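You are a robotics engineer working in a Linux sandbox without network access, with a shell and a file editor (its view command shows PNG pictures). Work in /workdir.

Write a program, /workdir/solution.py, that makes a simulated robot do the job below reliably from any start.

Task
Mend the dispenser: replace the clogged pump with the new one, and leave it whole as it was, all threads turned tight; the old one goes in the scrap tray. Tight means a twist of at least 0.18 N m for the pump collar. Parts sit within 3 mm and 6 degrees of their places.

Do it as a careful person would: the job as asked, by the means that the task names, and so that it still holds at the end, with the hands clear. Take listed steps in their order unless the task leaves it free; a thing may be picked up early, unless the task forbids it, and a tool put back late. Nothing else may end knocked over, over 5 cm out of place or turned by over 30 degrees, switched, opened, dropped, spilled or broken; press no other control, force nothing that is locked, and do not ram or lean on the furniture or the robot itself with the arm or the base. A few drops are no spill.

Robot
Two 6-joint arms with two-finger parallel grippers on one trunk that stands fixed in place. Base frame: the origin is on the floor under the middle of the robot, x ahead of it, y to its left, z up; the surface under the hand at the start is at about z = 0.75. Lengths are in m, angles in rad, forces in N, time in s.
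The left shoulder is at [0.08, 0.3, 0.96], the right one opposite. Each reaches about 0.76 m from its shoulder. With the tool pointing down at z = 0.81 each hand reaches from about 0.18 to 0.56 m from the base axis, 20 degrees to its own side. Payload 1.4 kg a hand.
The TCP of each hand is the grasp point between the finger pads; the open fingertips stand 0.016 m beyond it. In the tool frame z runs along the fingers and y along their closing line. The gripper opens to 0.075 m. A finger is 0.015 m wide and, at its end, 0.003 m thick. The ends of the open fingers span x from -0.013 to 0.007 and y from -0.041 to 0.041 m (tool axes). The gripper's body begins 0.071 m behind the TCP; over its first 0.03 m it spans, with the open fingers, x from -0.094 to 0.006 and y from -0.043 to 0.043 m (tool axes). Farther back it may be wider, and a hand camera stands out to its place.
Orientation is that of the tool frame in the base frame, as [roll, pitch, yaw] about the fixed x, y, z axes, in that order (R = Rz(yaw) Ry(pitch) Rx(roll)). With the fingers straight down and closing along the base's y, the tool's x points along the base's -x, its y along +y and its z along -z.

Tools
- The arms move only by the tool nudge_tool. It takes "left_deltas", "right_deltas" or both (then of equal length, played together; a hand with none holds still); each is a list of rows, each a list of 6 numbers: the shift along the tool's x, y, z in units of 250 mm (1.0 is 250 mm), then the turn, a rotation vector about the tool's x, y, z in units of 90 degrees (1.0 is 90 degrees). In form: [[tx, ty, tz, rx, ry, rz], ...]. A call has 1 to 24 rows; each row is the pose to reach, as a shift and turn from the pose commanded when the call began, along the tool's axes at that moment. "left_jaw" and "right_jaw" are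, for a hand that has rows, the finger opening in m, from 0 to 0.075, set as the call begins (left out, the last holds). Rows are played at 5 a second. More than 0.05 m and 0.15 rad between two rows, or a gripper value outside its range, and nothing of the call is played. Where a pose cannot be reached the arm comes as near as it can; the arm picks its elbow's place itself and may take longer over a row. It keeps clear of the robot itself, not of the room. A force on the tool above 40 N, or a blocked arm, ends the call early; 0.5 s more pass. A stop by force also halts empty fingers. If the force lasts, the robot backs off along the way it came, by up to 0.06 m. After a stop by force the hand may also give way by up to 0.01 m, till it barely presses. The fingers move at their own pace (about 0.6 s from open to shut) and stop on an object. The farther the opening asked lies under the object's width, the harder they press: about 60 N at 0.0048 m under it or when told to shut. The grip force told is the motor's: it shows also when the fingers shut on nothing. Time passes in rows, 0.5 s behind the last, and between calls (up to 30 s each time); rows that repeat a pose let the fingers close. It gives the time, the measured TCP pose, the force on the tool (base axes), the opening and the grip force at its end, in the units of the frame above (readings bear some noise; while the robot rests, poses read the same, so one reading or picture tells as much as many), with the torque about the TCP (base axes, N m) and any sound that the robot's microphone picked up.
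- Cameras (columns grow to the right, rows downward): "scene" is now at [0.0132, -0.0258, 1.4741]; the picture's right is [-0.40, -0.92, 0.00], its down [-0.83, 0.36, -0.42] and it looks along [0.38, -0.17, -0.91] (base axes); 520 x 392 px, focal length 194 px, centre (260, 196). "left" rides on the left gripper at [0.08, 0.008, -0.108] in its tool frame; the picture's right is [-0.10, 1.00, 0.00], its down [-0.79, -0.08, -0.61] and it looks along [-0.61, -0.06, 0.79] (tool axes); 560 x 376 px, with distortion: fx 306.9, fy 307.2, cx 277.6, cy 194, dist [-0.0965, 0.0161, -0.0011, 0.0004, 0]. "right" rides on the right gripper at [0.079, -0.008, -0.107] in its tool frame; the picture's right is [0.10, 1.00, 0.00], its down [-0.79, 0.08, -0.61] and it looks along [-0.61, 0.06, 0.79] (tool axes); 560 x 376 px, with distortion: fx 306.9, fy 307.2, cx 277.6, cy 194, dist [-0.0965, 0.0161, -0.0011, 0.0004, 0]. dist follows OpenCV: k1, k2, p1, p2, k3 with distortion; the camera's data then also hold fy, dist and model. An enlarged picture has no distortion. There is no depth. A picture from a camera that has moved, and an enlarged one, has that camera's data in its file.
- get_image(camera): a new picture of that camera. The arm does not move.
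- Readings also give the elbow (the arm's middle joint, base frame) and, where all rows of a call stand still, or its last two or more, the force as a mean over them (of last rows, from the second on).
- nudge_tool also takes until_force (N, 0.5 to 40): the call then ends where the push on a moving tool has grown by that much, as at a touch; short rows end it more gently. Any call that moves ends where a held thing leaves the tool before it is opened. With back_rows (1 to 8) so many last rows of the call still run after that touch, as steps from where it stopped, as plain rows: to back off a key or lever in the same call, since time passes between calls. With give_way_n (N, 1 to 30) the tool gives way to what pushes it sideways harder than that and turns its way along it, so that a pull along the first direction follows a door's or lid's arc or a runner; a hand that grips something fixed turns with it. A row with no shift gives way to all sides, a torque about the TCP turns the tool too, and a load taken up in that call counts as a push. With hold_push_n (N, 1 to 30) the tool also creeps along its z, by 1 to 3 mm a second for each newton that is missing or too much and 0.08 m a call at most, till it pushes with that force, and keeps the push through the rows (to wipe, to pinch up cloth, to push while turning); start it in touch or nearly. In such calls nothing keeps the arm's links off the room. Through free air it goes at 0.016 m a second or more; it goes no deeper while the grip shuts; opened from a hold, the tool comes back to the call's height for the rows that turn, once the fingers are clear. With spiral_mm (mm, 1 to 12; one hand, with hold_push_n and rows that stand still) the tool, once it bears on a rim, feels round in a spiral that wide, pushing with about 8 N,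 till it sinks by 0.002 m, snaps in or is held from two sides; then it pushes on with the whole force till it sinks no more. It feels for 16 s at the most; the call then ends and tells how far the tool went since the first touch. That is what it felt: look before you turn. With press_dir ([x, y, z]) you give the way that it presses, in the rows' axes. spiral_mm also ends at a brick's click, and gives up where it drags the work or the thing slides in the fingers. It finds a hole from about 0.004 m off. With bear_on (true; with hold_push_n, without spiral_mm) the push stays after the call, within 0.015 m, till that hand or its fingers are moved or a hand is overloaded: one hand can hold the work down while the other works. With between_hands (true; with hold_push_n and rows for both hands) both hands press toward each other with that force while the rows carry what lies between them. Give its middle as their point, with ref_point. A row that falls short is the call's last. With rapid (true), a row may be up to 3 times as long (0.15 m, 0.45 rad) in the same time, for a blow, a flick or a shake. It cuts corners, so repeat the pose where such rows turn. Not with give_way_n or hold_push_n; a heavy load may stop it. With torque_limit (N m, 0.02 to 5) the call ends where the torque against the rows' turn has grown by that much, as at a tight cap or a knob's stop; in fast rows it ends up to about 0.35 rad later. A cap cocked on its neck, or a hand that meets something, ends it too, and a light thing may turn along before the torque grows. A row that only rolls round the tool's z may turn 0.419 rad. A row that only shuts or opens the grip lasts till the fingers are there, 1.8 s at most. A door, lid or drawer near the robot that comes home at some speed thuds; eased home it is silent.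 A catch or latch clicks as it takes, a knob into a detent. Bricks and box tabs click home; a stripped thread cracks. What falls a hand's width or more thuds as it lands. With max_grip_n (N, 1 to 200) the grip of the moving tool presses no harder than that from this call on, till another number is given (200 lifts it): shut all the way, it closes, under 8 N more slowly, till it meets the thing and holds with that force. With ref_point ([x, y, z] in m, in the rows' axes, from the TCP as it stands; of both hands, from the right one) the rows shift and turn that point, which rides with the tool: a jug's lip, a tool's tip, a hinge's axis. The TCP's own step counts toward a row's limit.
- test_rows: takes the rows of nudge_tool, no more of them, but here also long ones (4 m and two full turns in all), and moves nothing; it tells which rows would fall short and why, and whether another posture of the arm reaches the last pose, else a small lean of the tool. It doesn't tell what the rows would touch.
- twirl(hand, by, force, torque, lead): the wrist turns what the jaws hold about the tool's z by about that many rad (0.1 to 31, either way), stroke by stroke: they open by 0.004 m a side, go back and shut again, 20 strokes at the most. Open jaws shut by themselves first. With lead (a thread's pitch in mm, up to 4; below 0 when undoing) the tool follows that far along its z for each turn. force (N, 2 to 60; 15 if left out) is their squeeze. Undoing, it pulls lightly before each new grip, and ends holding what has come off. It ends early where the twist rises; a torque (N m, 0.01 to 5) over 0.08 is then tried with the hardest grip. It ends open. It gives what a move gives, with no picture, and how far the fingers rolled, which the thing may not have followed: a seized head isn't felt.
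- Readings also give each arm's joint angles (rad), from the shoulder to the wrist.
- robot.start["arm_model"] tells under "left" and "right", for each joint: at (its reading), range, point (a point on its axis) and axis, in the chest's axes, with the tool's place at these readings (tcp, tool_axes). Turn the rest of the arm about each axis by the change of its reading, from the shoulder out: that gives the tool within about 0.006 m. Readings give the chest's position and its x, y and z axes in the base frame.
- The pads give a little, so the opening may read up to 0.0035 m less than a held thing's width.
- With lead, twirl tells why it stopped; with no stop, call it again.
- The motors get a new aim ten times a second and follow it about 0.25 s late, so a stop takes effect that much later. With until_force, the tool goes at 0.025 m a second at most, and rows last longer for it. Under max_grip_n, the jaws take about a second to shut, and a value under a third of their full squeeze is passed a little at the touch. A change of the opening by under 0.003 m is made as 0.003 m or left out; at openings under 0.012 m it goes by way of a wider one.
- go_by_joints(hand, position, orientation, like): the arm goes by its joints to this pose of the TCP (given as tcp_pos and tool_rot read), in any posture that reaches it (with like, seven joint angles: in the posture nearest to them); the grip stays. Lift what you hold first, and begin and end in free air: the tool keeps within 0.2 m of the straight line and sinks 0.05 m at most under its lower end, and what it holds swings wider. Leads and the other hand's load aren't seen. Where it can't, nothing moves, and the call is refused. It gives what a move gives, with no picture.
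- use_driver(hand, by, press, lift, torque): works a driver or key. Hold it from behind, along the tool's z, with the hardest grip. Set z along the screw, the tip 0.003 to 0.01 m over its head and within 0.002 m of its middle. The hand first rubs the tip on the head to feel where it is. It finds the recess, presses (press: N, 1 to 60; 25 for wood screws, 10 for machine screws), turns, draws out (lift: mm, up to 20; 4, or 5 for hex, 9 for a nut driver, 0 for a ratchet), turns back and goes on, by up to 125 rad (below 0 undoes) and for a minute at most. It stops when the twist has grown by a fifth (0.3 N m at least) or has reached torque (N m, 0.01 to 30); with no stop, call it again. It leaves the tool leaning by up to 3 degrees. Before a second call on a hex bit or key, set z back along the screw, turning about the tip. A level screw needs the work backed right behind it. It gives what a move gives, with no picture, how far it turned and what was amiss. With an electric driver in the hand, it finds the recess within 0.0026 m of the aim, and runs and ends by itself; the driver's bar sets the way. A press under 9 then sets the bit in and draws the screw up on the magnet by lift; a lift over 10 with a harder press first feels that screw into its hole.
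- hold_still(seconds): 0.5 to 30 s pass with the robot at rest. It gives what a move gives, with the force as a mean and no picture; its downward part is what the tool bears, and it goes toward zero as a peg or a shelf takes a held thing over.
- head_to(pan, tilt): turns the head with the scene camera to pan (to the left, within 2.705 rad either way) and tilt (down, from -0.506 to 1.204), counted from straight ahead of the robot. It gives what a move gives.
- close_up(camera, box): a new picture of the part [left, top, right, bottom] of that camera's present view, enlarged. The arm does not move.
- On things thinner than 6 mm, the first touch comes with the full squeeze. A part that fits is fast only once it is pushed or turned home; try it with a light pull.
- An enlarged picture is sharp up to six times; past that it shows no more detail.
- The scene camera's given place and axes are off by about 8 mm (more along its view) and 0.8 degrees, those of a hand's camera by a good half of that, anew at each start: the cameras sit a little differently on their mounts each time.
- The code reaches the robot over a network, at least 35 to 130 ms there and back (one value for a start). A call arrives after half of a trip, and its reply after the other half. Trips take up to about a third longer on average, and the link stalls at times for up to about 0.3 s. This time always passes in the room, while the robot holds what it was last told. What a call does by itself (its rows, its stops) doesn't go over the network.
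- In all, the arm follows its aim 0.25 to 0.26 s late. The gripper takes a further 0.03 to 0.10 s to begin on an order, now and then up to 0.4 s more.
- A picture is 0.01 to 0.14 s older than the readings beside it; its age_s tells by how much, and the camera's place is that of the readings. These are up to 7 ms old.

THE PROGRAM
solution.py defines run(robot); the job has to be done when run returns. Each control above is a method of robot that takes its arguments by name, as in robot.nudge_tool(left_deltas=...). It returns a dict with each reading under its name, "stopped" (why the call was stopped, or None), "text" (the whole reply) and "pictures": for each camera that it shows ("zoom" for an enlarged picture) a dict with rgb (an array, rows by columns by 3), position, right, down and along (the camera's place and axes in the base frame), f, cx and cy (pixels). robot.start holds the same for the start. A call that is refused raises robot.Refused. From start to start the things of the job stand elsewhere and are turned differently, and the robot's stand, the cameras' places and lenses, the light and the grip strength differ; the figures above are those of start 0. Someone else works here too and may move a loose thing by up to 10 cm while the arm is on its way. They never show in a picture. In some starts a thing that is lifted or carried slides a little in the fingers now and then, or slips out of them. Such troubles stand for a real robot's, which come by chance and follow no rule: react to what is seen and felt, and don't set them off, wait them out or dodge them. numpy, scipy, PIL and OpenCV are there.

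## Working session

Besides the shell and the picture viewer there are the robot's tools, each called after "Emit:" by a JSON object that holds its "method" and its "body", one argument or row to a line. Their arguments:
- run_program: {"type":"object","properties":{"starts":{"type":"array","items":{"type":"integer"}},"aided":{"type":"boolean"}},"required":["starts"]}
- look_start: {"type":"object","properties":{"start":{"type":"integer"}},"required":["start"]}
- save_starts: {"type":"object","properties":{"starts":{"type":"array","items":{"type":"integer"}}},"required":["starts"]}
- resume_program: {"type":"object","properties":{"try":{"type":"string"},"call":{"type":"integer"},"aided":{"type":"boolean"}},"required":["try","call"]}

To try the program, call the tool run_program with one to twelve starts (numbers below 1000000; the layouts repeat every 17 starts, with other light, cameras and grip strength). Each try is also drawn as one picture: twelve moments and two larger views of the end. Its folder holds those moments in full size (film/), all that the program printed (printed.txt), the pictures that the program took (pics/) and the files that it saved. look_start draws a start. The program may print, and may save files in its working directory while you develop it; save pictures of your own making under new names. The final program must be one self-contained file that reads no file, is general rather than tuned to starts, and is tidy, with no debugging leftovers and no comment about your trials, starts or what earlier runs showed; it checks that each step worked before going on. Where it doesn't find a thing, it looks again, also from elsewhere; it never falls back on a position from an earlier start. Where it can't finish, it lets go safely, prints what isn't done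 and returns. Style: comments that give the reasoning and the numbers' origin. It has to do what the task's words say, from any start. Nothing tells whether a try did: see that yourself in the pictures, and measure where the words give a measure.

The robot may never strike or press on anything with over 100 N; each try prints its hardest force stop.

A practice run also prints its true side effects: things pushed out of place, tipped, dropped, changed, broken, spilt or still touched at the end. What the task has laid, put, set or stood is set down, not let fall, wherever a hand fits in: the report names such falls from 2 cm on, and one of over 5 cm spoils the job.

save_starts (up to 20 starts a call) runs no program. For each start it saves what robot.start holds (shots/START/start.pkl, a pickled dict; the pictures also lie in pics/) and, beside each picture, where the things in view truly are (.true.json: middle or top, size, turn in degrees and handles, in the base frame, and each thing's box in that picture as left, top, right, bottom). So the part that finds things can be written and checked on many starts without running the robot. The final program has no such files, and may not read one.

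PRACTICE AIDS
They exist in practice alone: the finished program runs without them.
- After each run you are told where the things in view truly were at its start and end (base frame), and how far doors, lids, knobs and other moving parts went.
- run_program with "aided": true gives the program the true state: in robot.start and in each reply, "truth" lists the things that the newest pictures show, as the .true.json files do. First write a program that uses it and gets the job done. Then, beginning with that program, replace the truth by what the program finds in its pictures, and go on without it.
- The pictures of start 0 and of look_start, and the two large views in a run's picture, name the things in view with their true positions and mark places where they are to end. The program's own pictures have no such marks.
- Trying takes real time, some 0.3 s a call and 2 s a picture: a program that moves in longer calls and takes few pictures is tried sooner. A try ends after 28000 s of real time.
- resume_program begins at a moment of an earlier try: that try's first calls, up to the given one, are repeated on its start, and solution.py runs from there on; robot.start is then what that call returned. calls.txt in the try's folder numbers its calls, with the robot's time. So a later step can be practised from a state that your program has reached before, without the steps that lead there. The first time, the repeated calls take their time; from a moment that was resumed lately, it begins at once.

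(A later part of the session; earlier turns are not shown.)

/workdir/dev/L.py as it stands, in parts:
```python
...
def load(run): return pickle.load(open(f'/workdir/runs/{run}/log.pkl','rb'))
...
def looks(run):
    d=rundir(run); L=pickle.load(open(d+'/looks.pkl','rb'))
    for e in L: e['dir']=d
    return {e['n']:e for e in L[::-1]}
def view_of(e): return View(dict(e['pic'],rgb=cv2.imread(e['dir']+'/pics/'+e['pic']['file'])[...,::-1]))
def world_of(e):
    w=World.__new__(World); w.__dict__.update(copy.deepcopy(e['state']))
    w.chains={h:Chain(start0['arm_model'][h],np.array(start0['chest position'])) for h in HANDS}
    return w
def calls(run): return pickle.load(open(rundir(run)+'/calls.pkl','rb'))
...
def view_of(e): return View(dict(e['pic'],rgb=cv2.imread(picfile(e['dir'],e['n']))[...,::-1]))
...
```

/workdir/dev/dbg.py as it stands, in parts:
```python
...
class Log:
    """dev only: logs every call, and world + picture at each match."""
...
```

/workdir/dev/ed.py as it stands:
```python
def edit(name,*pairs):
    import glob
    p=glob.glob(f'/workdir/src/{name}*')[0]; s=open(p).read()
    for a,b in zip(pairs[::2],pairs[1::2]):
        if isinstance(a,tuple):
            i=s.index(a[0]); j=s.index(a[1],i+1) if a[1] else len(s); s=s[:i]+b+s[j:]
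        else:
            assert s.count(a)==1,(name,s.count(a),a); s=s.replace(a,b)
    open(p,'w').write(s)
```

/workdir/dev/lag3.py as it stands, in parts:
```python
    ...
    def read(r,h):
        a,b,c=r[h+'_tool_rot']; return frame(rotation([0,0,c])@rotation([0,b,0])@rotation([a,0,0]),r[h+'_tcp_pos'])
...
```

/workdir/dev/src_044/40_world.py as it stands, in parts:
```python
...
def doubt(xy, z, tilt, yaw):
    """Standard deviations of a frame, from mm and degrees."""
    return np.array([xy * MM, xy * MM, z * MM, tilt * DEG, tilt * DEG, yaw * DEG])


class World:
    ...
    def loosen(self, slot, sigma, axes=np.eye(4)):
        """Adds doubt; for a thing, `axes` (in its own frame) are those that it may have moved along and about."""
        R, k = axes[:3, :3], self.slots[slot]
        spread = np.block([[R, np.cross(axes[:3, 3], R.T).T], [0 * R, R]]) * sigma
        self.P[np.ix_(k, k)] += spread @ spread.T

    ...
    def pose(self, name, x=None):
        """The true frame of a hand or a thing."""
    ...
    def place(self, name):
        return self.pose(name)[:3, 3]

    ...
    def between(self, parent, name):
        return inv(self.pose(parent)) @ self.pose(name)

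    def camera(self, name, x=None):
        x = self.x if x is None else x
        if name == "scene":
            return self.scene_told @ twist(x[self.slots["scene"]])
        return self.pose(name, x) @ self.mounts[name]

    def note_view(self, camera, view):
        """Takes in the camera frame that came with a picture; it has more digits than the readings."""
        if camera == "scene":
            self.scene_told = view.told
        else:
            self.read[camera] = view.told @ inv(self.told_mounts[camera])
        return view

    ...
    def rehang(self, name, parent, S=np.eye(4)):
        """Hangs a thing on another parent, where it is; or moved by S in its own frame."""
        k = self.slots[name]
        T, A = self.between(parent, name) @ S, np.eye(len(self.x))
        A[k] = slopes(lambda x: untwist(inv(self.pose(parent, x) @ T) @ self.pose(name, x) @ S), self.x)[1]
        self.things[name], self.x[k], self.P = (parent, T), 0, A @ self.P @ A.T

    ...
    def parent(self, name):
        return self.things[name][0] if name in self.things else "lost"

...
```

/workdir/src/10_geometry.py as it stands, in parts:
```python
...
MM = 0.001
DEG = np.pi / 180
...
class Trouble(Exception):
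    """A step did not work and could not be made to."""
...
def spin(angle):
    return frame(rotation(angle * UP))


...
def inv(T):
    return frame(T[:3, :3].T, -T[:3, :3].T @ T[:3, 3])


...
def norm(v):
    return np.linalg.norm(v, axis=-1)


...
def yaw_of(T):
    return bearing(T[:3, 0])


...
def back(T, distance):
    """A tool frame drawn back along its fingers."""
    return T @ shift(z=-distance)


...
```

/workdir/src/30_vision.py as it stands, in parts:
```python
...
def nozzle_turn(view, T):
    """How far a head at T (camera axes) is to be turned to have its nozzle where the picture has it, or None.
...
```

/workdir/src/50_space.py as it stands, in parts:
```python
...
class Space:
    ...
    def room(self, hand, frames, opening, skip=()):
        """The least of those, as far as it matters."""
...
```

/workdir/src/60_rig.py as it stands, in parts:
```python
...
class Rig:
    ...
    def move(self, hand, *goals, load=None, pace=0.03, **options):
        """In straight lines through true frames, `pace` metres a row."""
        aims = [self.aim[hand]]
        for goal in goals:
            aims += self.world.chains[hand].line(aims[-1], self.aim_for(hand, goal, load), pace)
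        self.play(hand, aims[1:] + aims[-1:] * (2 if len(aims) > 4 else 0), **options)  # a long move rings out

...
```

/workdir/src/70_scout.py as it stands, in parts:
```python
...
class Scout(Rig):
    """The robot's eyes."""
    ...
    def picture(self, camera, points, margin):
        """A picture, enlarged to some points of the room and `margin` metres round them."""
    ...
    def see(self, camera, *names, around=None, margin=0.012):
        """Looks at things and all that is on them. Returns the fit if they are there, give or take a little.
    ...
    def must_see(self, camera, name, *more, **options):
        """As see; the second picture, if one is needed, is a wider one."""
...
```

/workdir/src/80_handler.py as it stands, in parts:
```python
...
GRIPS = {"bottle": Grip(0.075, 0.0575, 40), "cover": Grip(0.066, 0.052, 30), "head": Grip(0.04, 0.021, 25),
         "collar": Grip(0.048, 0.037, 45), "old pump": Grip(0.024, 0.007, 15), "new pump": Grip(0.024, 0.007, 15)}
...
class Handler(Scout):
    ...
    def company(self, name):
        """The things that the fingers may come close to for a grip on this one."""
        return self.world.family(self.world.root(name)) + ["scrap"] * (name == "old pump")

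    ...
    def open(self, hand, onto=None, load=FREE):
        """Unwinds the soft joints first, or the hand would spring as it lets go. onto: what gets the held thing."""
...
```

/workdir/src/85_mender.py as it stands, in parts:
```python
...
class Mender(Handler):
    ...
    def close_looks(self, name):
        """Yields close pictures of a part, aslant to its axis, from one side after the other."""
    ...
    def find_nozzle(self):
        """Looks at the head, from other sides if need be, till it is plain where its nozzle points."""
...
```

```bash
cd /workdir/dev; sed -n 95,248p ../src/30_vision.py; cat > /tmp/c.py <<'E'
from L import *
Log.say=lambda *a:0
L=looks('052')
def seeon(w,view,names=None):
    s=Scout.__new__(Scout); s.world=w; s.picture=lambda *a:w.note_view('left',view)
    return s.see('left','head',around=np.zeros((1,3)))
rel=lambda w:yaw_of(w.between('bottle','head'))/DEG
for n,lab in ((3,'-120/12'),(6,'-120/40'),(9,'-90/12'),(12,'-90/40'),(15,'-60/12'),(18,'-60/40'),(21,'-30/12'),(24,'-30/40'),(27,'0/12'),(30,'30/12')):
    out=[]
    for db,dh in ((0,0),(5,-5),(-5,5),(5,0),(-4,-4)):
        w=world_of(L[n])
        w.rehang('bottle',w.parent('bottle'),spin(db*DEG)); w.rehang('head','bottle',spin(dh*DEG))
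        w.loosen('bottle',doubt(0,0,0,6)); w.loosen('head',doubt(0,0,0,8))
        seeon(w,view_of(L[n])); r1=rel(w)
        seeon(w,view_of(L[n+1])); r2=rel(w)
        t=nozzle_turn(view_of(L[n+1]),inv(w.camera('left'))@w.pose('head'))
        out.append('%.1f/%.1f/%s'%(r1,r2,'-' if t is None else '%.1f'%(r2+t/DEG)))
    print(lab,out)
E
PYTHONPATH=.:$PYTHONPATH python3 /tmp/c.py
```

```text
            found.append((solid.points[i[k]] * (1 - t) + solid.points[j[k]] * t, normals,
                          np.full(len(k), loop is not hull)))
    return [np.concatenate(column) for column in zip(*found)]


class Marks:
    """The outline points that can be seen of all things, with the frames (camera axes) as given.

    bodies: {name: solids}; screens: (solid, frame) pairs that only hide."""

    def __init__(self, view, bodies, frames, screens, gap=5, border=2):
        self.view, rows = view, []
        for name, solids in bodies.items():
            for solid in solids:
                points, normals, crease = outline(view, solid, frames[name], gap)
                seen = view.holds(view.pixels(apply(frames[name], points)), border)
                rows += [(name, solid, *row) for row in zip(points[seen], normals[seen], crease[seen])]
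        column = lambda k, *shape: np.array([row[k] for row in rows]).reshape(len(rows), *shape)
        self.owner, self.solid, self.crease = column(0), column(1), column(4).astype(bool)
        self.points, self.normals = column(2, 3), column(3, 2)
        placed, seen = self.placed(frames), np.ones(len(rows), bool)
        hiders = [(solid, frames[name]) for name in bodies for solid in bodies[name] if not solid.clear]
        # An outline must not hide itself, and the hands' shapes are known only to 2 mm.
        for k, (solid, T) in enumerate(hiders + screens):
            margin = -2 * MM if k >= len(hiders) else 0.3 * MM
            seen[seen] = ~solid.hides(inv(T)[:3, 3], apply(inv(T), placed[seen]), margin)
        for key in ("owner", "solid", "crease", "points", "normals"):
            setattr(self, key, getattr(self, key)[seen])
        self.weight = np.array([solid.weight for solid in self.solid])
        self.colour = np.array([None if c else s.colour for s, c in zip(self.solid, self.crease)], object)

    def placed(self, frames):
        placed = np.zeros_like(self.points)
        for name in np.unique(self.owner):
            placed[self.owner == name] = apply(frames[name], self.points[self.owner == name])
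        return placed

    def pixels(self, frames):
        return self.view.pixels(self.placed(frames))

    def edges(self, frames, reach):
        """The likeliest edge along each normal: its pixel, and its strength from 0 to 1."""
        start, normals = self.pixels(frames), self.normals[:, None]
        steps = np.arange(-reach - 4.0, reach + 5)
        line = start[:, None] + steps[:, None] * normals
        rgb = np.mean([self.view.colours(line + k * normals[..., ::-1] * [-1, 1]) for k in (-1.5, 0, 1.5)], 0)
        slope = norm(rgb[:, 4:-2] - rgb[:, 2:-4])
        score = slope / (slope + 0.1 * (rgb[:, 3:-3].mean(2) + 25))
        for colour in set(self.colour) - {None}:
            like = likeness(colour, rgb[self.colour == colour])
            suits = (0.05 + 0.95 * like[:, :-6]) * (1 - 0.6 * like[:, 6:])
            # Colour tells which edge is meant. Close by it counts for less, as a glossy rim turns grey.
            score[self.colour == colour] *= np.maximum(suits, 0.5 if reach <= 3 else 0)
        peak = np.pad((slope[:, 1:-1] >= slope[:, :-2]) & (slope[:, 1:-1] > slope[:, 2:]), ((0, 0), (1, 1)))
        score, steps = score * peak * self.view.holds(line[:, 3:-3]), steps[3:-3]
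        k = np.clip((score * np.exp(-0.5 * (steps / reach) ** 2)).argmax(1), 1, len(steps) - 2)
        before, at, after = (slope[np.arange(len(k)), k + d] for d in (-1, 0, 1))
        offset = steps[k] + np.clip(0.5 * (before - after) / np.minimum(before - 2 * at + after, -1e-6), -1, 1)
        return start + offset[:, None] * self.normals, score[np.arange(len(k)), k]


def slopes(function, x):
    """A function's value and its Jacobian."""
    value = function(x)
    return value, np.stack([(function(x + 1e-4 * e) - value) / 1e-4 for e in np.eye(len(x))], -1)


class Fit:
    """Lays bodies on a picture's edges.

    scene(z) gives the bodies' frames and the screens, in camera axes; z is
    scaled so that what was known before the picture is 0 +- 1."""

    def __init__(self, view, bodies, scene, z, reaches=(6, 4, 3, 2)):
        self.view, self.z, self.covariance, self.score = view, z, np.eye(len(z)), -np.inf
        self.found, self.share, self.gain = 0.0, dict.fromkeys(bodies, 0.0), dict.fromkeys(bodies, 0.0)
        for reach in reaches:
            frames, screens = scene(z)
            marks = Marks(view, bodies, frames, screens)
            if len(marks.points) < 8:
                return
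            edges, strength = marks.edges(frames, reach)
            miss, J = slopes(lambda z: ((marks.pixels(scene(z)[0]) - edges) * marks.normals).sum(1), z)
            step = np.zeros(len(z))
            # Ever tighter robust weights let stray edges drop out. Neighbouring
            # points err together, so each counts as good to about two pixels.
            for width in np.maximum(reach / np.array([1, 2, 3, 3, 3]), 0.7):
                weight = strength ** 2 * marks.weight / (1 + ((miss + J @ step) / width) ** 2) ** 2 / (1 + width) ** 2
                information = J.T @ (J * weight[:, None]) + np.eye(len(z))
                step = -np.linalg.solve(information, J.T @ (weight * miss) + z)
            z = z + step
        good = (np.abs(miss + J @ step) < 1.3) & (strength > 0.25)
        self.z, self.covariance, self.marks, self.good = z, np.linalg.inv(information), marks, good
        gains = (good * strength - 0.2) * marks.weight  # chance gives about 0.2 a point
        self.score = gains.sum() - 0.5 * z @ z
        self.found = np.average(good, weights=marks.weight)  # the share of the outlines that lies on edges
        for name in np.unique(marks.owner):
            mine = marks.owner == name
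            self.share[name], self.gain[name] = np.average(good[mine], weights=marks.weight[mine]), gains[mine].sum()


def guesses(view, bodies, scene, z, keep=3):
    """Starts for a Fit: the outlines slid, scaled and turned as far as z's doubt allows."""
    frames, screens = scene(z)
    marks = Marks(view, bodies, frames, screens, gap=6, border=-30)
    if len(marks.points) < 8:
        return []
    start, J = slopes(lambda z: marks.pixels(scene(z)[0]), z)
    middle = start.mean(0)
    arms = start - middle
    reach = int(np.clip(1.6 * norm(J.mean(0)).max(), 2, 90))  # 3.2 sigma, in half-size pixels
    size = np.sqrt((arms ** 2).sum(1).mean())
    ranges = []
    for field in (arms, arms[:, ::-1] * [-1, 1]):  # growing, turning; steps move the outline by 3 pixels
        sigma = norm(np.einsum("ni,nik->k", field, J)) / (arms ** 2).sum()
        n = min(int(2.5 * sigma * size / 3 + 0.5), 3)
        ranges.append(np.arange(-n, n + 1) * max(3 / size, 2.5 * sigma / 3.5))
    pad, padded, maps = 3 * reach + 40, {}, []
    for colour, normal in zip(marks.colour, marks.normals):
        key = colour, int(round(bearing(normal) / (np.pi / 8))) % 16
        if key not in padded:
            padded[key] = np.pad(view.edge_map(*key), pad)
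        maps.append(padded[key])
    peaks = []
    for grow in ranges[0]:
        for turn in ranges[1]:
            moved = start + grow * arms + turn * arms[:, ::-1] * [-1, 1]
            votes = np.zeros((2 * reach + 1, 2 * reach + 1), np.float32)
            for edge, weight, (i, j) in zip(maps, marks.weight, np.round(moved / 2 + 0.25).astype(int) + pad):
                patch = edge[max(j - reach, 0):j + reach + 1, max(i - reach, 0):i + reach + 1]
                if patch.shape == votes.shape:
                    votes += weight * patch
            for _ in range(2):
                j, i = np.unravel_index(votes.argmax(), votes.shape)
                peaks.append((votes[j, i], moved + 2 * np.array([i - reach, j - reach])))
                votes[max(j - 3, 0):j + 4, max(i - 3, 0):i + 4] = -np.inf
    goals, starts = [], []
    for _, goal in sorted(peaks, key=lambda peak: -peak[0]):
        if len(goals) < keep and all(norm(goal - other).mean() > 6 for other in goals):
            goals.append(goal)
            guess, weight = z, 2 / len(goal)
            for _ in range(2):
                miss, J = slopes(lambda z: (marks.pixels(scene(z)[0]) - goal).ravel(), guess)
                guess = guess - np.linalg.solve(weight * J.T @ J + np.eye(len(z)), weight * J.T @ miss + guess)
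            starts.append(guess)
    return starts


def best_fit(view, bodies, scene, n):
    zero = np.zeros(n)
    fits = [Fit(view, bodies, scene, z) for z in [zero] + guesses(view, bodies, scene, zero)]
    return max(fits, key=lambda fit: fit.score)


pics 22 calls 21
-120/12 ['-1.5/-2.1/-0.4', '-2.7/-2.7/-0.7', '0.2/-0.9/0.3', '-1.8/-2.3/-0.6', '-2.1/-2.3/-0.3']
-120/40 ['2.1/2.1/-1.8', '0.6/0.7/-2.2', '3.0/3.0/-1.3', '1.9/1.9/-2.2', '1.2/1.2/-1.6']
-90/12 ['-3.0/-3.0/-2.3', '-3.5/-3.4/-2.7', '-2.4/-2.6/-2.0', '-3.3/-3.2/-2.6', '-3.0/-2.9/-2.3']
-90/40 ['-2.7/-3.1/-7.4', '-3.5/-3.6/-7.8', '-1.6/-2.4/-6.7', '-2.9/-3.3/-7.6', '-3.0/-3.1/-7.3']
-60/12 ['-4.3/-4.3/-4.2', '-5.5/-5.1/-5.0', '-3.0/-3.7/-3.7', '-5.1/-4.8/-4.7', '-4.3/-4.2/-4.2']
-60/40 ['-3.8/-3.9/-3.4', '-5.3/-5.2/-4.7', '-2.3/-2.6/-2.2', '-4.5/-4.5/-4.0', '-3.8/-3.8/-3.3']
-30/12 ['-2.7/-2.8/-2.2', '-4.3/-3.9/-3.1', '-2.0/-2.5/-1.9', '-3.2/-3.1/-2.4', '-2.7/-2.8/-2.1']
-30/40 ['-3.2/-3.4/-1.9', '-4.6/-4.5/-2.8', '0.1/-0.3/0.4', '-3.5/-4.0/-2.5', '-3.3/-3.3/-1.7']
0/12 ['-1.5/-1.9/-2.0', '-3.1/-2.9/-3.0', '-0.2/-1.1/-1.2', '-2.5/-2.6/-2.7', '-3.5/-3.8/-1.9']
30/12 ['-3.6/-3.6/-', '-4.2/-3.9/-', '-2.7/-3.1/-', '-3.9/-3.7/-', '-3.5/-3.5/-']
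```

```bash
cd /workdir/dev; cat > /tmp/c.py <<'E'
from L import *
import os
for d in sorted(glob.glob('/workdir/runs/0[3-5]*')):
    if not os.path.exists(d+'/calls.pkl'): continue
    try: C=pickle.load(open(d+'/calls.pkl','rb'))
    except Exception: continue
    if len(C)<500: continue
    txt=open(d+'/log.txt').read()
    import re
    m=re.findall(r'>> aim_nozzle\s*@(\d+)',txt)
    if not m: continue
    n0=int(m[-1]); seq=[]
    for i,c in enumerate(C[n0:],n0+1):
        T={t['name']:t for t in c[2].get('truth') or []}
        if 'pump head' in T and 'hand wash dispenser' in T:
            r=(round(T['pump head']['yaw']),round(T['hand wash dispenser']['yaw']))
            if not seq or seq[-1][1]!=r: seq.append((i,r))
    steps=re.findall(r'>> (put_on cover|carry_bottle)\s*@(\d+)',txt)[-2:]
    if seq: print(d[-16:],n0,steps,[(i,a-b,b) for i,(a,b) in seq])
E
PYTHONPATH=.:$PYTHONPATH python3 /tmp/c.py
```

```text
runs/040_start83 457 [('put_on cover', '574'), ('put_on cover', '689')] [(458, 32, -54), (473, 2, -54), (532, 1, -53), (550, 4, -53), (552, 5, -53), (589, 6, -53), (610, 5, -53), (716, 6, -53)]
runs/043_start10 602 [('put_on cover', '668'), ('carry_bottle', '749')] [(603, 1, -54), (651, 2, -54), (767, 1, -66), (773, 2, -66), (776, 1, -66), (778, 2, -66)]
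/runs/043_start7 601 [('put_on cover', '606'), ('carry_bottle', '667')] [(602, 1, -145), (645, 2, -145), (686, 1, -67), (688, 2, -67), (690, 1, -67), (695, 2, -67), (696, 1, -67), (697, 2, -67), (698, 1, -67), (699, 2, -67), (702, 1, -66), (703, 2, -67)]
/runs/045_start1 678 [('put_on cover', '703'), ('carry_bottle', '770')] [(679, 5, 36), (693, 3, 36), (694, 2, 36), (761, 1, 37), (785, 2, 36), (786, 1, 37), (788, 2, -52), (794, 2, -51), (795, 2, -52), (796, 1, -51), (800, 2, -52), (803, 1, -51), (806, 2, -51), (807, 1, -51)]
/runs/045_start3 739 [('put_on cover', '744'), ('carry_bottle', '807')] [(740, -1, -54), (820, 0, -54), (823, 0, -74), (825, 0, -75), (836, 1, -75), (842, 0, -74), (843, -2, -74)]
/runs/045_start5 670 [('put_on cover', '694'), ('carry_bottle', '749')] [(671, 0, -145), (684, 1, -145), (685, 2, -145), (765, 2, -125), (767, 2, -124), (777, 1, -124), (779, 2, -125), (781, 1, -124), (782, 2, -124), (785, 1, -124)]
/runs/046_start0 840 [('put_on cover', '864'), ('carry_bottle', '927')] [(841, 14, -60), (852, 15, -60), (853, 6, -60), (855, 5, -60), (914, 4, -59), (940, 5, -59)]
/runs/046_start2 611 [('put_on cover', '658'), ('carry_bottle', '874')] [(612, -1, -142), (672, 0, -142), (890, 0, -164), (903, -1, -163)]
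/runs/046_start4 597 [('put_on cover', '602'), ('carry_bottle', '667')] [(598, 0, 35), (685, 0, -49), (692, -1, -48), (694, 0, -49)]
```

```bash
cd /workdir/dev; cat > /tmp/e.py <<'E'
from ed import edit
edit('85',
'''    def close_looks(self, name):
        """Yields close pictures of a part, aslant to its axis, from one side after the other."""
        world, opening, tried = self.world, GRIPS[name].opening, []
''',
'''    def close_looks(self, name, tried):
        """Yields close pictures of a part, aslant to its axis, each from a heading that is then added to `tried`."""
        world, opening = self.world, GRIPS[name].opening
''',
'''for view in self.close_looks(name):''','''for view in self.close_looks(name, []):''',
'''    def find_nozzle(self):
''','''    def find_nozzle(self, tried=None):
''',
'''self.close_looks("head"):''','''self.close_looks("head", [] if tried is None else tried):''',
('''    def aim_nozzle(self):''','''            if abs(off) < (2 if'''),
'''    def nozzle_error(self):
        """How far the nozzle points from where it did.

        One look errs by about 1.5 degrees, so a small error is measured from a second side too."""
        world, tried, errors = self.world, [], []
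        while len(errors) < 2 and norm(errors) < 12 * DEG:
            # The bottle turns a little in the holder's fingers, so both turns are taken from the one picture.
            world.loosen("bottle", doubt(0, 0, 0, 6))
            world.loosen("head", doubt(0, 0, 0, 8))
            self.find_nozzle(tried)
            errors.append(yaw_of(inv(self.seats["head"]) @ world.between("bottle", "head")))
        return np.mean(errors)

    def aim_nozzle(self):
        """Turns the head on its stem till the nozzle points as it did, to a third of the 6 degrees allowed."""
        world = self.world
        for turns_left in range(3, -1, -1):
            off = self.nozzle_error()
''')
E
PYTHONPATH=.:$PYTHONPATH python3 /tmp/e.py; cd ..; grep -n "def best" -A16 src/*.py | head -30; grep -n "ROOMY =" src/*.py; cat build.sh; cat src/90_run.py
```

```text
src/30_vision.py:243:def best_fit(view, bodies, scene, n):
src/30_vision.py-244-    zero = np.zeros(n)
src/30_vision.py-245-    fits = [Fit(view, bodies, scene, z) for z in [zero] + guesses(view, bodies, scene, zero)]
src/30_vision.py-246-    return max(fits, key=lambda fit: fit.score)
src/30_vision.py-247-
src/30_vision.py-248-
src/30_vision.py-249-def nozzle_turn(view, T):
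src/30_vision.py-250-    """How far a head at T (camera axes) is to be turned to have its nozzle where the picture has it, or None.
src/30_vision.py-251-
src/30_vision.py-252-    From some sides the nozzle is black on black, but its top always has the very shade of the head's top."""
src/30_vision.py-253-    colours = lambda points: view.colours(view.pixels(apply(T, points * MM)))
src/30_vision.py-254-    own = np.median(colours(lattice([-5, 0, 5], [-5, 0, 5], [22])[:, :, 0]), (0, 1))
src/30_vision.py-255-    turns = np.arange(-180, 180, 2) * DEG
src/30_vision.py-256-
src/30_vision.py-257-    def alike(xs, ys):
src/30_vision.py-258-        points = lattice(xs, ys, [20]).reshape(-1, 3)
src/30_vision.py-259-        ratios = np.log((colours(np.array([apply(spin(turn), points) for turn in turns])) + 8) / (own + 8))
--
src/50_space.py:8:def best(options, room, least=-np.inf, complaint=None):
src/50_space.py-9-    """Of (cost, option) pairs, the option whose room less its cost is greatest, if it has the least room needed."""
src/50_space.py-10-    top, choice = -np.inf, None
src/50_space.py-11-    for cost, option in sorted(options, key=lambda pair: pair[0]):
src/50_space.py-12-        if ROOMY - cost <= top:
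src/50_space.py-13-            break
src/50_space.py-14-        has = room(option)
src/50_space.py-15-        if has >= least and has - cost > top:
src/50_space.py-16-            top, choice = has - cost, option
src/50_space.py-17-    if choice is None:
src/50_space.py-18-        raise NoRoom(complaint)
src/50_space.py-19-    return choice
src/50_space.py:5:ROOMY = 0.025  # m: more room than this round a hand is no better
#!/bin/bash
# build.sh            -> final solution.py
# build.sh dev [exp]  -> with logging hooks (and an experiment instead of 90_run.py)
cd /workdir
if [ "$1" = dev ]; then
  cat src/[0-8]*.py dev/dbg.py ${2:-src/90_run.py} dev/wrap.py > solution.py
else cat src/[0-9]*.py > solution.py; fi
python3 -m py_compile solution.py && rm -rf __pycache__ && wc -l solution.py


def run(robot):
    Mender(robot).work()
```

```bash
cd /workdir; grep -n -B28 -A12 "TROUBLE" runs/051_start102/log.txt | cut -c1-210 | head -90
```

```text
736- #574 look right x1.7 z2 1 bottle 0.58/9 collar 0.98/18 new pump 1.00/12
737- #574 look right x1.7 z2 0 bottle 0.81/16 collar 0.96/18 new pump 1.00/12
738- #575 look right x1.6 z2 0 bottle 0.84/18 collar 0.41/4 new pump 0.94/11
739- #575 look right x1.6 z2 0 bottle 0.84/18 collar 0.33/0 new pump 1.00/8
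740- #575 look right x1.6 z2 0 bottle 0.83/18 collar 0.27/-2 new pump 1.00/5
741-    = collar est [376.7, 58.6, 856.7] yaw -117 tilt 0.5
742-SEATED collar [ -0.65  -0.07  -0.41   0.12  -0.53 -52.91]
743->> put_on head @575 t724
744->> fetch head @575 t724
745->> find_nozzle  @575 t724
746- #576 t733 nudge l 24x[-5.2, 189.3, 90.9, 13.4, -7.1, 112.1] {'left_jaw': 0.04} p [264.9, 212.2, 831.5] F [0.8, 0.1, 0.8] Mz -0.04 w 40.3 g 0 
747- #577 t734 nudge l 1x[0.0, 0.0, 0.0, 0.0, 0.0, 0.0] {'left_jaw': 0.04} p [265.0, 212.5, 831.6] F [-0.4, -0.4, 1.3] Mz 0.02 w 40.3 g 0 
748- #578 look left x2.0 z2 0 head 0.80/51
749- #579 look left x2.9 z2 0 head 0.80/72
750-    = head est [267.0, 199.9, 750.4] yaw -119 tilt 0.0
751-    = bottle est [377.0, 58.1, 750.1] yaw -63 tilt 0.0
752- #580 t736 nudge l 2x[0.5, -1.2, 15.7, -2.2, 0.2, -10.3] {'left_jaw': 0.04} p [264.4, 207.2, 815.9] F [0.2, 1.1, 0.4] Mz -0.02 w 40.3 g 0 
753- #581 look left x2.9 z2 0 head 0.10/-29
754- #581 look left x2.9 z2 9 head 0.20/-18
755- #581 look left x2.9 z2 6 head 0.34/3
756- #582 look left x1.7 z2 0 head 0.27/-10
757- #582 look left x1.7 z2 0 head 0.25/-11
758- #582 look left x1.7 z2 21 head 0.81/28
759- #583 t739 nudge l 10x[-64.7, 4.8, 29.1, -0.8, 0.3, -3.7]  p [287.8, 167.3, 798.8] F [-2.0, 8.1, 3.3] Mz -0.12 w 40.3 g 0 
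760- #584 look left x2.9 z2 5 head 0.86/78
761- #585 t740 nudge l 2x[-25.3, -1.4, 6.7, -1.8, -3.2, -5.4]  p [284.7, 159.9, 797.8] F [-4.4, 13.0, 5.9] Mz -0.23 w 40.0 g 0 
762- #586 t743 nudge l 8x[40.5, -0.2, -10.9, 1.3, 7.5, -0.4]  p [284.7, 163.1, 796.6] F [0.9, 0.6, -1.0] Mz -0.02 w 40.3 g 0 
763->> withdraw  @586 t743
764:!! TROUBLE something is in the left hand's way [('fit', 1735), ('put_on', 2211), ('fetch', 2165), ('pick', 2123), ('take', 1551), ('settle', 1217)]
765- #588 t745 nudge l 8x[-4.6, -0.4, -58.8, -0.7, 0.5, -0.1]  p [283.9, 164.9, 854.3] F [-0.6, 1.3, -1.8] Mz -0.03 w 40.3 g 0 
766- #589 t750 nudge l 21x[194.7, 135.9, -171.3, -23.2, -17.0, -81.3]  p [261.9, 420.8, 1000.5] F [1.3, 0.2, -0.2] Mz 0.01 w 40.3 g 0 
767- #590 t752 nudge r 8x[-47.1, -6.1, 6.3, 2.7, -8.3, 5.4]  p [365.5, 38.9, 827.7] F [0.8, 0.5, 1.0] Mz -0.02 w 57.0 g 35 
768- #591 t753 nudge r 1x[0.0, 0.0, 0.0, 0.0, 0.0, 0.0] {'right_jaw': 0.075} p [365.7, 38.9, 827.7] F [0.4, -0.2, 0.1] Mz -0.03 w 74.9 g 0 
769- #593 t755 nudge r 6x[0.3, 0.6, -39.4, 0.3, -0.2, 0.3]  p [330.5, 22.6, 832.9] F [-0.4, 1.1, 0.3] Mz 0.01 w 74.9 g 0 
770- #595 t757 nudge r 8x[-55.7, -3.0, -14.0, -0.2, 0.7, -0.6]  p [330.3, 20.6, 890.5] F [-0.8, -0.5, -0.3] Mz -0.03 w 74.9 g 0 
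771- #596 t764 nudge r 24x[-30.7, -366.3, -280.1, 40.4, 49.1, 40.0]  p [259.2, -420.9, 1000.5] F [0.9, -0.5, -0.2] Mz -0.03 w 74.9 g 0 
772->> survey  @596 t764
773- #597 t764 nudge l 1x[-0.0, 0.0, -0.0, 0.0, -0.0, -0.0]  p [261.7, 420.7, 1000.3] F [0.6, 0.9, 1.1] Mz -0.02 w 40.3 g 0 
774- #598 t765 nudge r 1x[-0.0, -0.0, -0.0, -0.0, 0.0, 0.0]  p [259.2, -420.9, 1000.5] F [1.1, 0.2, 0.2] Mz -0.03 w 74.9 g 0 
775- #599 t766 head_ l  {'pan': 0, 'tilt': 1.1} p [261.7, 420.7, 1000.2] F [1.1, 0.1, 0.7] Mz 0.02 w 40.3 g 0 
776- #602 look scene x4.4 z2 9 scrap 0.84/137 old pump 0.79/53
```

```bash
cd /workdir/dev; cat > /tmp/e.py <<'E'
from ed import edit
edit('80',
'''        goal = lambda: world.pose(name) @ on_it
        if norm''',
'''        goal = lambda: world.pose(name) @ on_it

        def check_room():
            """The goal follows the thing, which may have been moved to a tighter place."""
            if self.space.room(hand, [goal()], grip.opening, self.company(name)) < -3 * MM:
                raise Trouble(f"there is no room at the {name}")

        if norm''',
'''        self.must_see(hand, name)
        self.move(hand, back(goal(), 0.03), pace=0.01)
''','''        self.must_see(hand, name)
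        check_room()
        self.move(hand, back(goal(), 0.03), pace=0.01)
''',
'''        if self.space.room(hand, [goal()], grip.opening, self.company(name)) < -3 * MM:
            raise Trouble(f"there is no room at the {name}")
        self.fingers_at''','''        check_room()
        self.fingers_at''')
E
PYTHONPATH=.:$PYTHONPATH python3 /tmp/e.py; cd ..; sed -n '/def take(/,/def shut/p' src/80_handler.py; awk 'length>120' src/*.py; cp -r src dev/src_053; ./build.sh dev; cat dev/sum.sh
```

```text
    def take(self, hand, name, goal):
        """Shuts the jaws on a thing, going in by stages and looking at each."""
        world, grip = self.world, GRIPS[name]
        on_it = inv(world.pose(name)) @ goal
        goal = lambda: world.pose(name) @ on_it

        def check_room():
            """The goal follows the thing, which may have been moved to a tighter place."""
            if self.space.room(hand, [goal()], grip.opening, self.company(name)) < -3 * MM:
                raise Trouble(f"there is no room at the {name}")

        if norm(world.place(hand) - goal()[:3, 3]) > 0.075:
            self.approach(hand, name, goal())
        self.travel(hand, self.stance(hand, goal(), grip.opening, 0.045), jaw=grip.opening, pace=0.015)
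        self.must_see(hand, name)
        check_room()
        self.move(hand, back(goal(), 0.03), pace=0.01)
        self.see(hand, name, around=world.skin(name))
        self.settle(hand, back(goal(), 0.028), 1.5 * MM)
        check_room()
        self.fingers_at[hand] = name
        for way in (0.02, 0.01, 0):  # in one go, friction would lead it up to 5 mm aside
            self.move(hand, back(goal(), way), pace=0.005)
        self.see(hand, name, around=world.skin(name))
        self.settle(hand, goal())
        self.shut(hand, name)

    def shut(self, hand, name):
2450 solution.py
#!/bin/bash
# sum.sh RUN : troubles, sounds and seats of all tries of a run
for d in /workdir/runs/$1*; do echo "== $(basename $d) $(grep -c . $d/calls.txt) calls"; grep -E '^!!|heard|Error|stopped|out of reach' $d/log.txt | grep -Ev 'heard: (pop|snap) *$' | sed -e 's/, /,/g; s/\.0,/,/g' | cut -c1-${2:-260} | head -${3:-8}; done
```

Emit:
{"method": "run_program", "body": {
  "starts": [104,105]
}}

```text
start 104: the program ran to its end; ended at 1044 s after 791 calls; force stops 0; side effects: none; picture: runs/053_start104/film.png
truly, at the start (base frame, m): hand wash dispenser middle [0.459, 0.171, 0.81], turned -164.0 degrees; new pump middle [0.447, 0.327, 0.826], turned -67.0 degrees; pump head middle [0.458, 0.175, 0.904], turned -164.0 degrees; pump collar middle [0.459, 0.171, 0.867], turned -164.0 degrees; dust cover middle [0.459, 0.171, 0.884], turned -164.0 degrees; clogged pump middle [0.459, 0.171, 0.839], turned -164.0 degrees; disp scrap top [0.367, -0.294, 0.754], turned -105.0 degrees; green spares tray middle [0.446, 0.327, 0.793], turned -67.0 degrees; scrap tray middle [0.367, -0.294, 0.759], turned -105.0 degrees; crumpled wet wipe middle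 [0.644, -0.226, 0.762], its own corners [[0.578, -0.187, 0.778], [0.61, -0.263, 0.753], [0.68, -0.28, 0.77], [0.669, -0.183, 0.753]], 54% lying open; fresh wet wipe middle [0.69, -0.341, 0.76], its own corners [[0.614, -0.322, 0.76], [0.615, -0.36, 0.76], [0.765, -0.36, 0.76], [0.764, -0.322, 0.76]], 65% lying open; pack of wet wipes middle [0.69, -0.342, 0.759]; plastic basket middle [0.723, -0.293, 0.788], turned -90.0 degrees; leaflet middle [0.719, 0.16, 0.883], turned -90.0 degrees; folded wet wipe middle [0.758, -0.22, 0.755], its own corners [[0.725, -0.182, 0.753], [0.724, -0.182, 0.753], [0.725, -0.183, 0.754], [0.726, -0.182, 0.754]], 27% lying open; dish cloth middle [0.593, -0.642, 0.751], its own corners [[0.498, -0.543, 0.751], [0.493, -0.731, 0.751], [0.681, -0.738, 0.751], [0.687, -0.55, 0.751]], 100% lying open
truly, at the end (base frame, m): hand wash dispenser middle [0.471, 0.175, 0.81], turned -163.0 degrees; new pump middle [0.472, 0.176, 0.839], turned -102.0 degrees; pump head middle [0.471, 0.18, 0.904], turned -166.0 degrees; pump collar middle [0.471, 0.175, 0.867], turned 149.0 degrees; dust cover middle [0.471, 0.175, 0.884], turned 178.0 degrees; clogged pump middle [0.361, -0.298, 0.764], turned 172.0 degrees; disp scrap top [0.367, -0.294, 0.754], turned -105.0 degrees; scrap tray middle [0.367, -0.294, 0.759], turned -105.0 degrees; green spares tray middle [0.446, 0.327, 0.793], turned -67.0 degrees
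the left hand was stopped: stopped in row 7 (left hand): the held thing left the tool; the commanded pose is now the measured one; looking again
the dispenser is mended

start 105: the program ran to its end; ended at 917 s after 726 calls; force stops 0; side effects: none; picture: runs/053_start105/film.png
truly, at the start (base frame, m): hand wash dispenser middle [0.434, -0.132, 0.81], turned -73.0 degrees; new pump middle [0.547, 0.206, 0.826], turned -64.0 degrees; pump head middle [0.43, -0.133, 0.904], turned -73.0 degrees; pump collar middle [0.434, -0.132, 0.867], turned -73.0 degrees; dust cover middle [0.434, -0.132, 0.884], turned -73.0 degrees; clogged pump middle [0.434, -0.132, 0.839], turned -73.0 degrees; disp scrap top [0.478, -0.396, 0.754], turned -74.0 degrees; scrap tray middle [0.478, -0.396, 0.759], turned -74.0 degrees; green spares tray middle [0.547, 0.206, 0.793], turned -64.0 degrees; crumpled wet wipe middle [0.694, -0.326, 0.762], its own corners [[0.628, -0.287, 0.778], [0.66, -0.363, 0.753], [0.73, -0.38, 0.77], [0.719, -0.283, 0.753]], 54% lying open; pack of wet wipes middle [0.74, -0.442, 0.759]; plastic basket middle [0.773, -0.393, 0.788], turned -90.0 degrees; folded wet wipe middle [0.808, -0.32, 0.755], its own corners [[0.775, -0.282, 0.753], [0.774, -0.282, 0.753], [0.775, -0.283, 0.754], [0.776, -0.282, 0.754]], 27% lying open; leaflet middle [0.754, 0.03, 0.883], turned -93.0 degrees
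truly, at the end (base frame, m): hand wash dispenser middle [0.432, -0.126, 0.81], turned -75.0 degrees; new pump middle [0.432, -0.126, 0.839], turned -155.0 degrees; pump head middle [0.427, -0.127, 0.904], turned -74.0 degrees; pump collar middle [0.432, -0.126, 0.867], turned -109.0 degrees; dust cover middle [0.432, -0.126, 0.884], turned -96.0 degrees; clogged pump middle [0.471, -0.393, 0.764], turned 179.0 degrees; disp scrap top [0.477, -0.395, 0.754], turned -74.0 degrees; scrap tray middle [0.477, -0.395, 0.759], turned -74.0 degrees; green spares tray middle [0.546, 0.206, 0.793], turned -64.0 degrees
the dispenser is mended
```

```bash
cd /workdir; dev/sum.sh 053; for s in 104 105; do sed -n '/>> aim_nozzle/,/>> put_on cover/p' runs/053_start$s/log.txt | grep -v "^ #.*nudge" | cut -c1-150; done; grep -n -B14 -A12 "TROUBLE" runs/053_start104/log.txt | cut -c1-200
```

```text
== 053_start104 791 calls
 #725 t956 nudge l 7x[-34.8,-3.1,-6.6,0.3,-3.5,-1.6]  p [362.2,147.6,861.9] F [0.2,2.7,-0.3] Mz -0.06 w 52.1 g 34 stopped in row 7 (left hand): the held thing left the tool; the commanded pose is now the measured one
!! TROUBLE the left hand was stopped: stopped in row 7 (left hand): the held thing left the tool; the commanded pose is now the measured one [('carry_home',1875),('carry_bottle',1859),('lift',1616),('move',1189),('play',1169)]
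== 053_start105 726 calls
>> aim_nozzle  @614 t812
>> find_nozzle  @614 t812
 #615 look left x1.4 z2 2 bottle 0.90/39 collar 0.83/25 head 0.87/43 new pump 1.00/1
 #616 look left x2.8 z2 1 bottle 0.82/30 collar 0.56/24 head 0.87/85 new pump 0.60/1
    = head est [368.7, 154.2, 893.0] yaw -143 tilt 0.0
    = bottle est [368.5, 154.0, 750.0] yaw 37 tilt 0.1
>> find_nozzle  @616 t812
 #618 look left x1.7 z2 0 bottle 0.36/0 collar 0.45/6 head 0.84/43 new pump 0.50/0
 #618 look left x1.7 z2 1 bottle 0.36/0 collar 0.53/9 head 0.88/45 new pump 0.67/1
 #618 look left x1.7 z2 1 bottle 0.63/3 collar 0.48/6 head 0.87/44 new pump 0.83/2
 #619 look left x2.9 z2 0 bottle 0.50/3 collar 0.40/6 head 0.89/76 new pump 0.38/0
 #619 look left x2.9 z2 1 bottle 0.50/4 collar 0.47/10 head 0.88/75 new pump 0.56/1
 #619 look left x2.9 z2 1 bottle 0.50/4 collar 0.42/8 head 0.88/74 new pump 0.56/1
    = head est [369.7, 155.6, 893.0] yaw -142 tilt 0.1
    = bottle est [369.6, 155.4, 750.0] yaw 34 tilt 0.1
 #621 look left x2.0 z2 2 bottle 0.69/35 collar 0.88/36 head 0.90/61 new pump 1.00/1
 #623 look left x2.9 z2 4 bottle 0.61/18 collar 0.52/22 head 0.89/97 new pump 0.40/0
 #623 look left x2.9 z2 0 bottle 0.68/24 collar 0.53/23 head 0.89/98 new pump 0.60/1
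 #628 look left x2.9 z2 1 bottle 0.53/8 collar 0.46/16 head 0.94/121 new pump 0.67/2
 #628 look left x2.9 z2 0 bottle 0.47/6 collar 0.54/23 head 0.94/120 new pump 0.67/2
 #628 look left x2.9 z2 0 bottle 0.44/5 collar 0.56/25 head 0.95/122 new pump 0.67/2
>> find_nozzle  @634 t839
 #635 look left x1.4 z2 1 bottle 0.93/41 collar 0.83/25 head 0.90/46 new pump 0.00/0
 #636 look left x2.8 z2 1 bottle 0.80/31 collar 0.82/45 head 0.89/88 new pump 0.50/0
    = head est [370.5, 156.1, 893.3] yaw -145 tilt 0.1
    = bottle est [369.7, 155.2, 750.0] yaw 37 tilt 0.1
>> find_nozzle  @636 t839
 #638 look left x1.7 z2 0 bottle 0.70/5 collar 0.84/20 head 0.89/45 new pump 0.90/4
 #639 look left x2.9 z2 0 bottle 0.43/3 collar 0.78/31 head 0.89/77 new pump 0.75/6
 #639 look left x2.9 z2 0 bottle 0.55/6 collar 0.78/31 head 0.88/76 new pump 0.69/5
 #639 look left x2.9 z2 0 bottle 0.52/5 collar 0.78/31 head 0.89/77 new pump 0.75/6
    = head est [370.4, 155.6, 893.4] yaw -144 tilt 0.1
    = bottle est [369.7, 154.6, 750.0] yaw 34 tilt 0.1
>> sits_right head @639 t844
 #640 look left x1.9 z2 0 bottle 0.68/6 collar 0.80/21 head 0.86/48 new pump 0.82/4
 #641 look left x1.9 z2 3 bottle 0.63/5 collar 0.80/21 head 0.85/48 new pump 0.90/5
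 #641 look left x1.9 z2 0 bottle 0.68/6 collar 0.81/21 head 0.43/7 new pump 0.56/3
 #641 look left x1.9 z2 0 bottle 0.63/5 collar 0.79/21 head 0.44/6 new pump 0.58/3
 #642 look right x1.8 z2 0 bottle 0.46/7 collar 0.92/14 head 0.88/14 new pump 0.00/0
 #642 look right x1.8 z2 0 bottle 0.49/9 collar 0.96/15 head 1.00/16 new pump 0.00/0
 #642 look right x1.8 z2 0 bottle 0.48/9 collar 0.92/14 head 1.00/16 new pump 0.00/0
 #643 look right x1.8 z2 0 bottle 0.45/8 collar 0.92/14 head 0.83/13 new pump 0.00/0
 #643 look right x1.8 z2 0 bottle 0.44/8 collar 0.92/14 head 0.65/8 new pump 0.33/0
 #643 look right x1.8 z2 0 bottle 0.44/8 collar 0.92/14 head 0.61/5 new pump 0.50/0
    = head est [370.7, 155.8, 893.4] yaw -145 tilt 0.1
SEATED head [-0.98 -0.28  0.42  0.07  0.    1.18]
>> put_on cover @643 t844
>> aim_nozzle  @610 t776
>> find_nozzle  @610 t776
 #611 look left x1.5 z2 0 bottle 0.95/33 collar 0.87/30 head 0.89/48 new pump 0.00/0
 #612 look left x2.7 z2 1 bottle 0.80/25 collar 0.81/45 head 0.91/90 new pump 0.25/0
    = head est [374.2, 151.8, 893.0] yaw -54 tilt 0.0
    = bottle est [374.2, 151.9, 750.0] yaw 36 tilt 0.0
>> find_nozzle  @612 t776
 #614 look left x1.7 z2 1 bottle 0.85/28 collar 0.85/32 head 0.92/53 new pump 0.50/0
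 #615 look left x2.9 z2 0 bottle 0.72/21 collar 0.72/42 head 0.93/88 new pump 0.00/0
 #617 look left x1.8 z2 0 bottle 0.62/6 collar 0.87/26 head 0.87/51 new pump 1.00/3
 #618 look left x2.8 z2 0 bottle 0.53/7 collar 0.82/40 head 0.87/81 new pump 0.88/3
 #618 look left x2.8 z2 0 bottle 0.54/8 collar 0.82/40 head 0.93/89 new pump 1.00/4
 #618 look left x2.8 z2 0 bottle 0.48/5 collar 0.81/40 head 0.95/92 new pump 0.88/3
    = head est [374.3, 151.9, 893.0] yaw -55 tilt 0.0
    = bottle est [374.3, 152.0, 750.0] yaw 34 tilt 0.0
>> sits_right head @618 t786
 #619 look left x2.0 z2 0 bottle 0.54/5 collar 0.82/27 head 0.84/54 new pump 0.50/1
 #619 look left x2.0 z2 0 bottle 0.70/8 collar 0.81/27 head 0.89/60 new pump 0.67/1
 #620 look left x2.0 z2 0 bottle 0.71/9 collar 0.81/27 head 0.92/62 new pump 0.60/1
 #620 look left x2.0 z2 0 bottle 0.71/9 collar 0.80/27 head 0.62/21 new pump 0.30/0
 #620 look left x2.0 z2 0 bottle 0.68/8 collar 0.80/28 head 0.49/9 new pump 0.37/0
 #621 look right x1.6 z2 0 bottle 0.82/17 collar 0.80/10 head 0.95/13 new pump 0.00/0
 #622 look right x1.6 z2 0 bottle 0.85/17 collar 0.76/10 head 1.00/13 new pump 0.00/0
 #622 look right x1.6 z2 0 bottle 0.86/18 collar 0.76/10 head 0.86/12 new pump 0.75/1
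 #622 look right x1.6 z2 0 bottle 0.86/18 collar 0.76/10 head 0.67/6 new pump 0.50/1
    = head est [374.7, 151.8, 893.0] yaw -54 tilt 0.0
SEATED head [ 0.02 -0.09  0.02 -0.02  0.    0.65]
>> put_on cover @622 t786
949- #713 t943 nudge l 16x[16.9, -0.2, 58.4, -1.3, -24.1, -0.5] {'left_jaw': 0.075} p [323.7, 122.4, 848.2] F [0.2, 0.2, 0.4] Mz -0.03 w 74.9 g 0 
950- #714 look left x1.0 z2 1 bottle 0.98/58 collar 0.74/5 head 1.00/21 cover 0.89/16 new pump 1.00/2
951- #715 t945 nudge l 2x[-0.9, -1.0, 13.9, -0.3, -0.5, -0.2]  p [334.7, 129.5, 840.6] F [0.3, -1.5, 1.1] Mz 0.03 w 74.9 g 0 
952- #716 look left x1.4 z2 0 bottle 0.97/88 collar 0.64/7 head 1.00/7 cover 0.97/12 new pump 0.67/2
953- #717 t946 nudge l 1x[-2.6, -0.2, 2.3, -0.7, 0.0, -0.4]  p [337.0, 131.4, 842.2] F [-0.7, 0.5, 0.0] Mz 0.02 w 74.9 g 0 
954- #718 t947 nudge l 2x[0.8, -1.2, 8.0, -0.1, 0.2, 0.1]  p [344.2, 133.0, 840.4] F [0.2, -0.2, 0.3] Mz 0.04 w 74.9 g 0 
955- #719 t948 nudge l 3x[1.6, 1.7, 11.0, -0.1, 0.3, 0.4]  p [352.0, 141.5, 834.4] F [0.4, -1.4, 0.0] Mz 0.05 w 74.9 g 0 
956- #720 t950 nudge l 2x[0.2, -0.7, 8.3, 0.0, 0.3, -0.3]  p [357.9, 145.4, 830.2] F [-0.7, 0.2, -0.3] Mz -0.01 w 74.9 g 0 
957- #721 look left x1.1 z2 0 bottle 0.86/79 collar 0.83/10 head 0.80/2 cover 1.00/10 new pump 0.80/2
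958- #722 t951 nudge l 1x[-2.0, 0.6, -0.3, -0.0, -0.3, -0.4]  p [358.0, 146.9, 830.9] F [0.3, 0.3, -0.2] Mz -0.01 w 74.9 g 0 
959- #723 t952 nudge l 1x[0.1, -1.3, -0.5, 0.2, -0.3, -0.3]  p [359.0, 145.6, 831.2] F [0.7, 0.1, -1.2] Mz -0.02 w 74.9 g 0 
960- #724 t954 nudge l 1x[0.0, 0.0, 0.0, 0.0, 0.0, 0.0] {'max_grip_n': 40, 'left_jaw': 0.0} p [358.6, 145.2, 832.0] F [-0.5, 1.0, 0.1] Mz 0.0 w 57.8 g 35 
961- #725 t956 nudge l 7x[-34.8, -3.1, -6.6, 0.3, -3.5, -1.6]  p [362.2, 147.6, 861.9] F [0.2, 2.7, -0.3] Mz -0.06 w 52.1 g 34 stopped in row 7 (left hand): the held thing left the tool; the commanded
962->> withdraw  @725 t956
963:!! TROUBLE the left hand was stopped: stopped in row 7 (left hand): the held thing left the tool; the commanded pose is now the measured one [('carry_home', 1875), ('carry_bottle', 1859), ('lift',
964- #726 t957 nudge l 1x[0.0, 0.0, -0.0, -0.0, 0.0, 0.0]  p [362.3, 148.0, 861.6] F [0.6, 0.4, -1.1] Mz -0.01 w 52.1 g 34 
965- #727 t958 nudge l 1x[0.0, 0.0, 0.0, 0.0, 0.0, 0.0] {'left_jaw': 0.075} p [362.4, 148.1, 861.6] F [-0.8, -1.0, 0.2] Mz 0.0 w 74.9 g 0 
966- #729 t960 nudge l 6x[0.9, 0.2, -39.3, 0.1, 0.2, 0.3]  p [331.5, 128.3, 874.8] F [-0.7, 0.7, -0.7] Mz 0.0 w 74.9 g 0 
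967- #731 t962 nudge l 8x[-56.7, 1.6, -18.9, -0.0, 0.0, -0.3]  p [331.0, 130.3, 930.9] F [1.2, 0.0, -1.6] Mz -0.04 w 74.9 g 0 
968- #732 t967 nudge l 17x[-101.5, 279.7, 86.5, 4.8, 44.6, 6.2]  p [259.3, 420.0, 998.8] F [-0.7, -0.6, -1.1] Mz 0.02 w 74.9 g 0 
969- #733 t968 nudge r 1x[-1.0, 1.1, -0.8, 0.0, -0.3, 0.2]  p [259.8, -420.1, 999.2] F [1.7, -0.8, 2.1] Mz 0.06 w 74.9 g 0 
970->> survey  @733 t968
971- #734 t968 nudge l 1x[0.0, -0.0, 0.0, -0.0, 0.0, 0.0]  p [259.4, 420.0, 998.8] F [-0.9, -1.2, -0.2] Mz 0.03 w 74.9 g 0 
972- #735 t969 nudge r 1x[-0.0, 0.0, 0.0, -0.0, 0.0, -0.0]  p [260.0, -419.7, 999.2] F [-0.4, 0.1, 0.2] Mz 0.02 w 74.9 g 0 
973- #736 t970 head_ l  {'pan': 0, 'tilt': 1.1} p [259.4, 420.1, 998.9] F [-0.7, -0.2, 0.4] Mz 0.0 w 74.9 g 0 
974- #739 look scene x4.2 z2 25 scrap 0.72/70 old pump 0.40/8
975- #740 look scene x4.2 z2 2 spares 0.96/70
```

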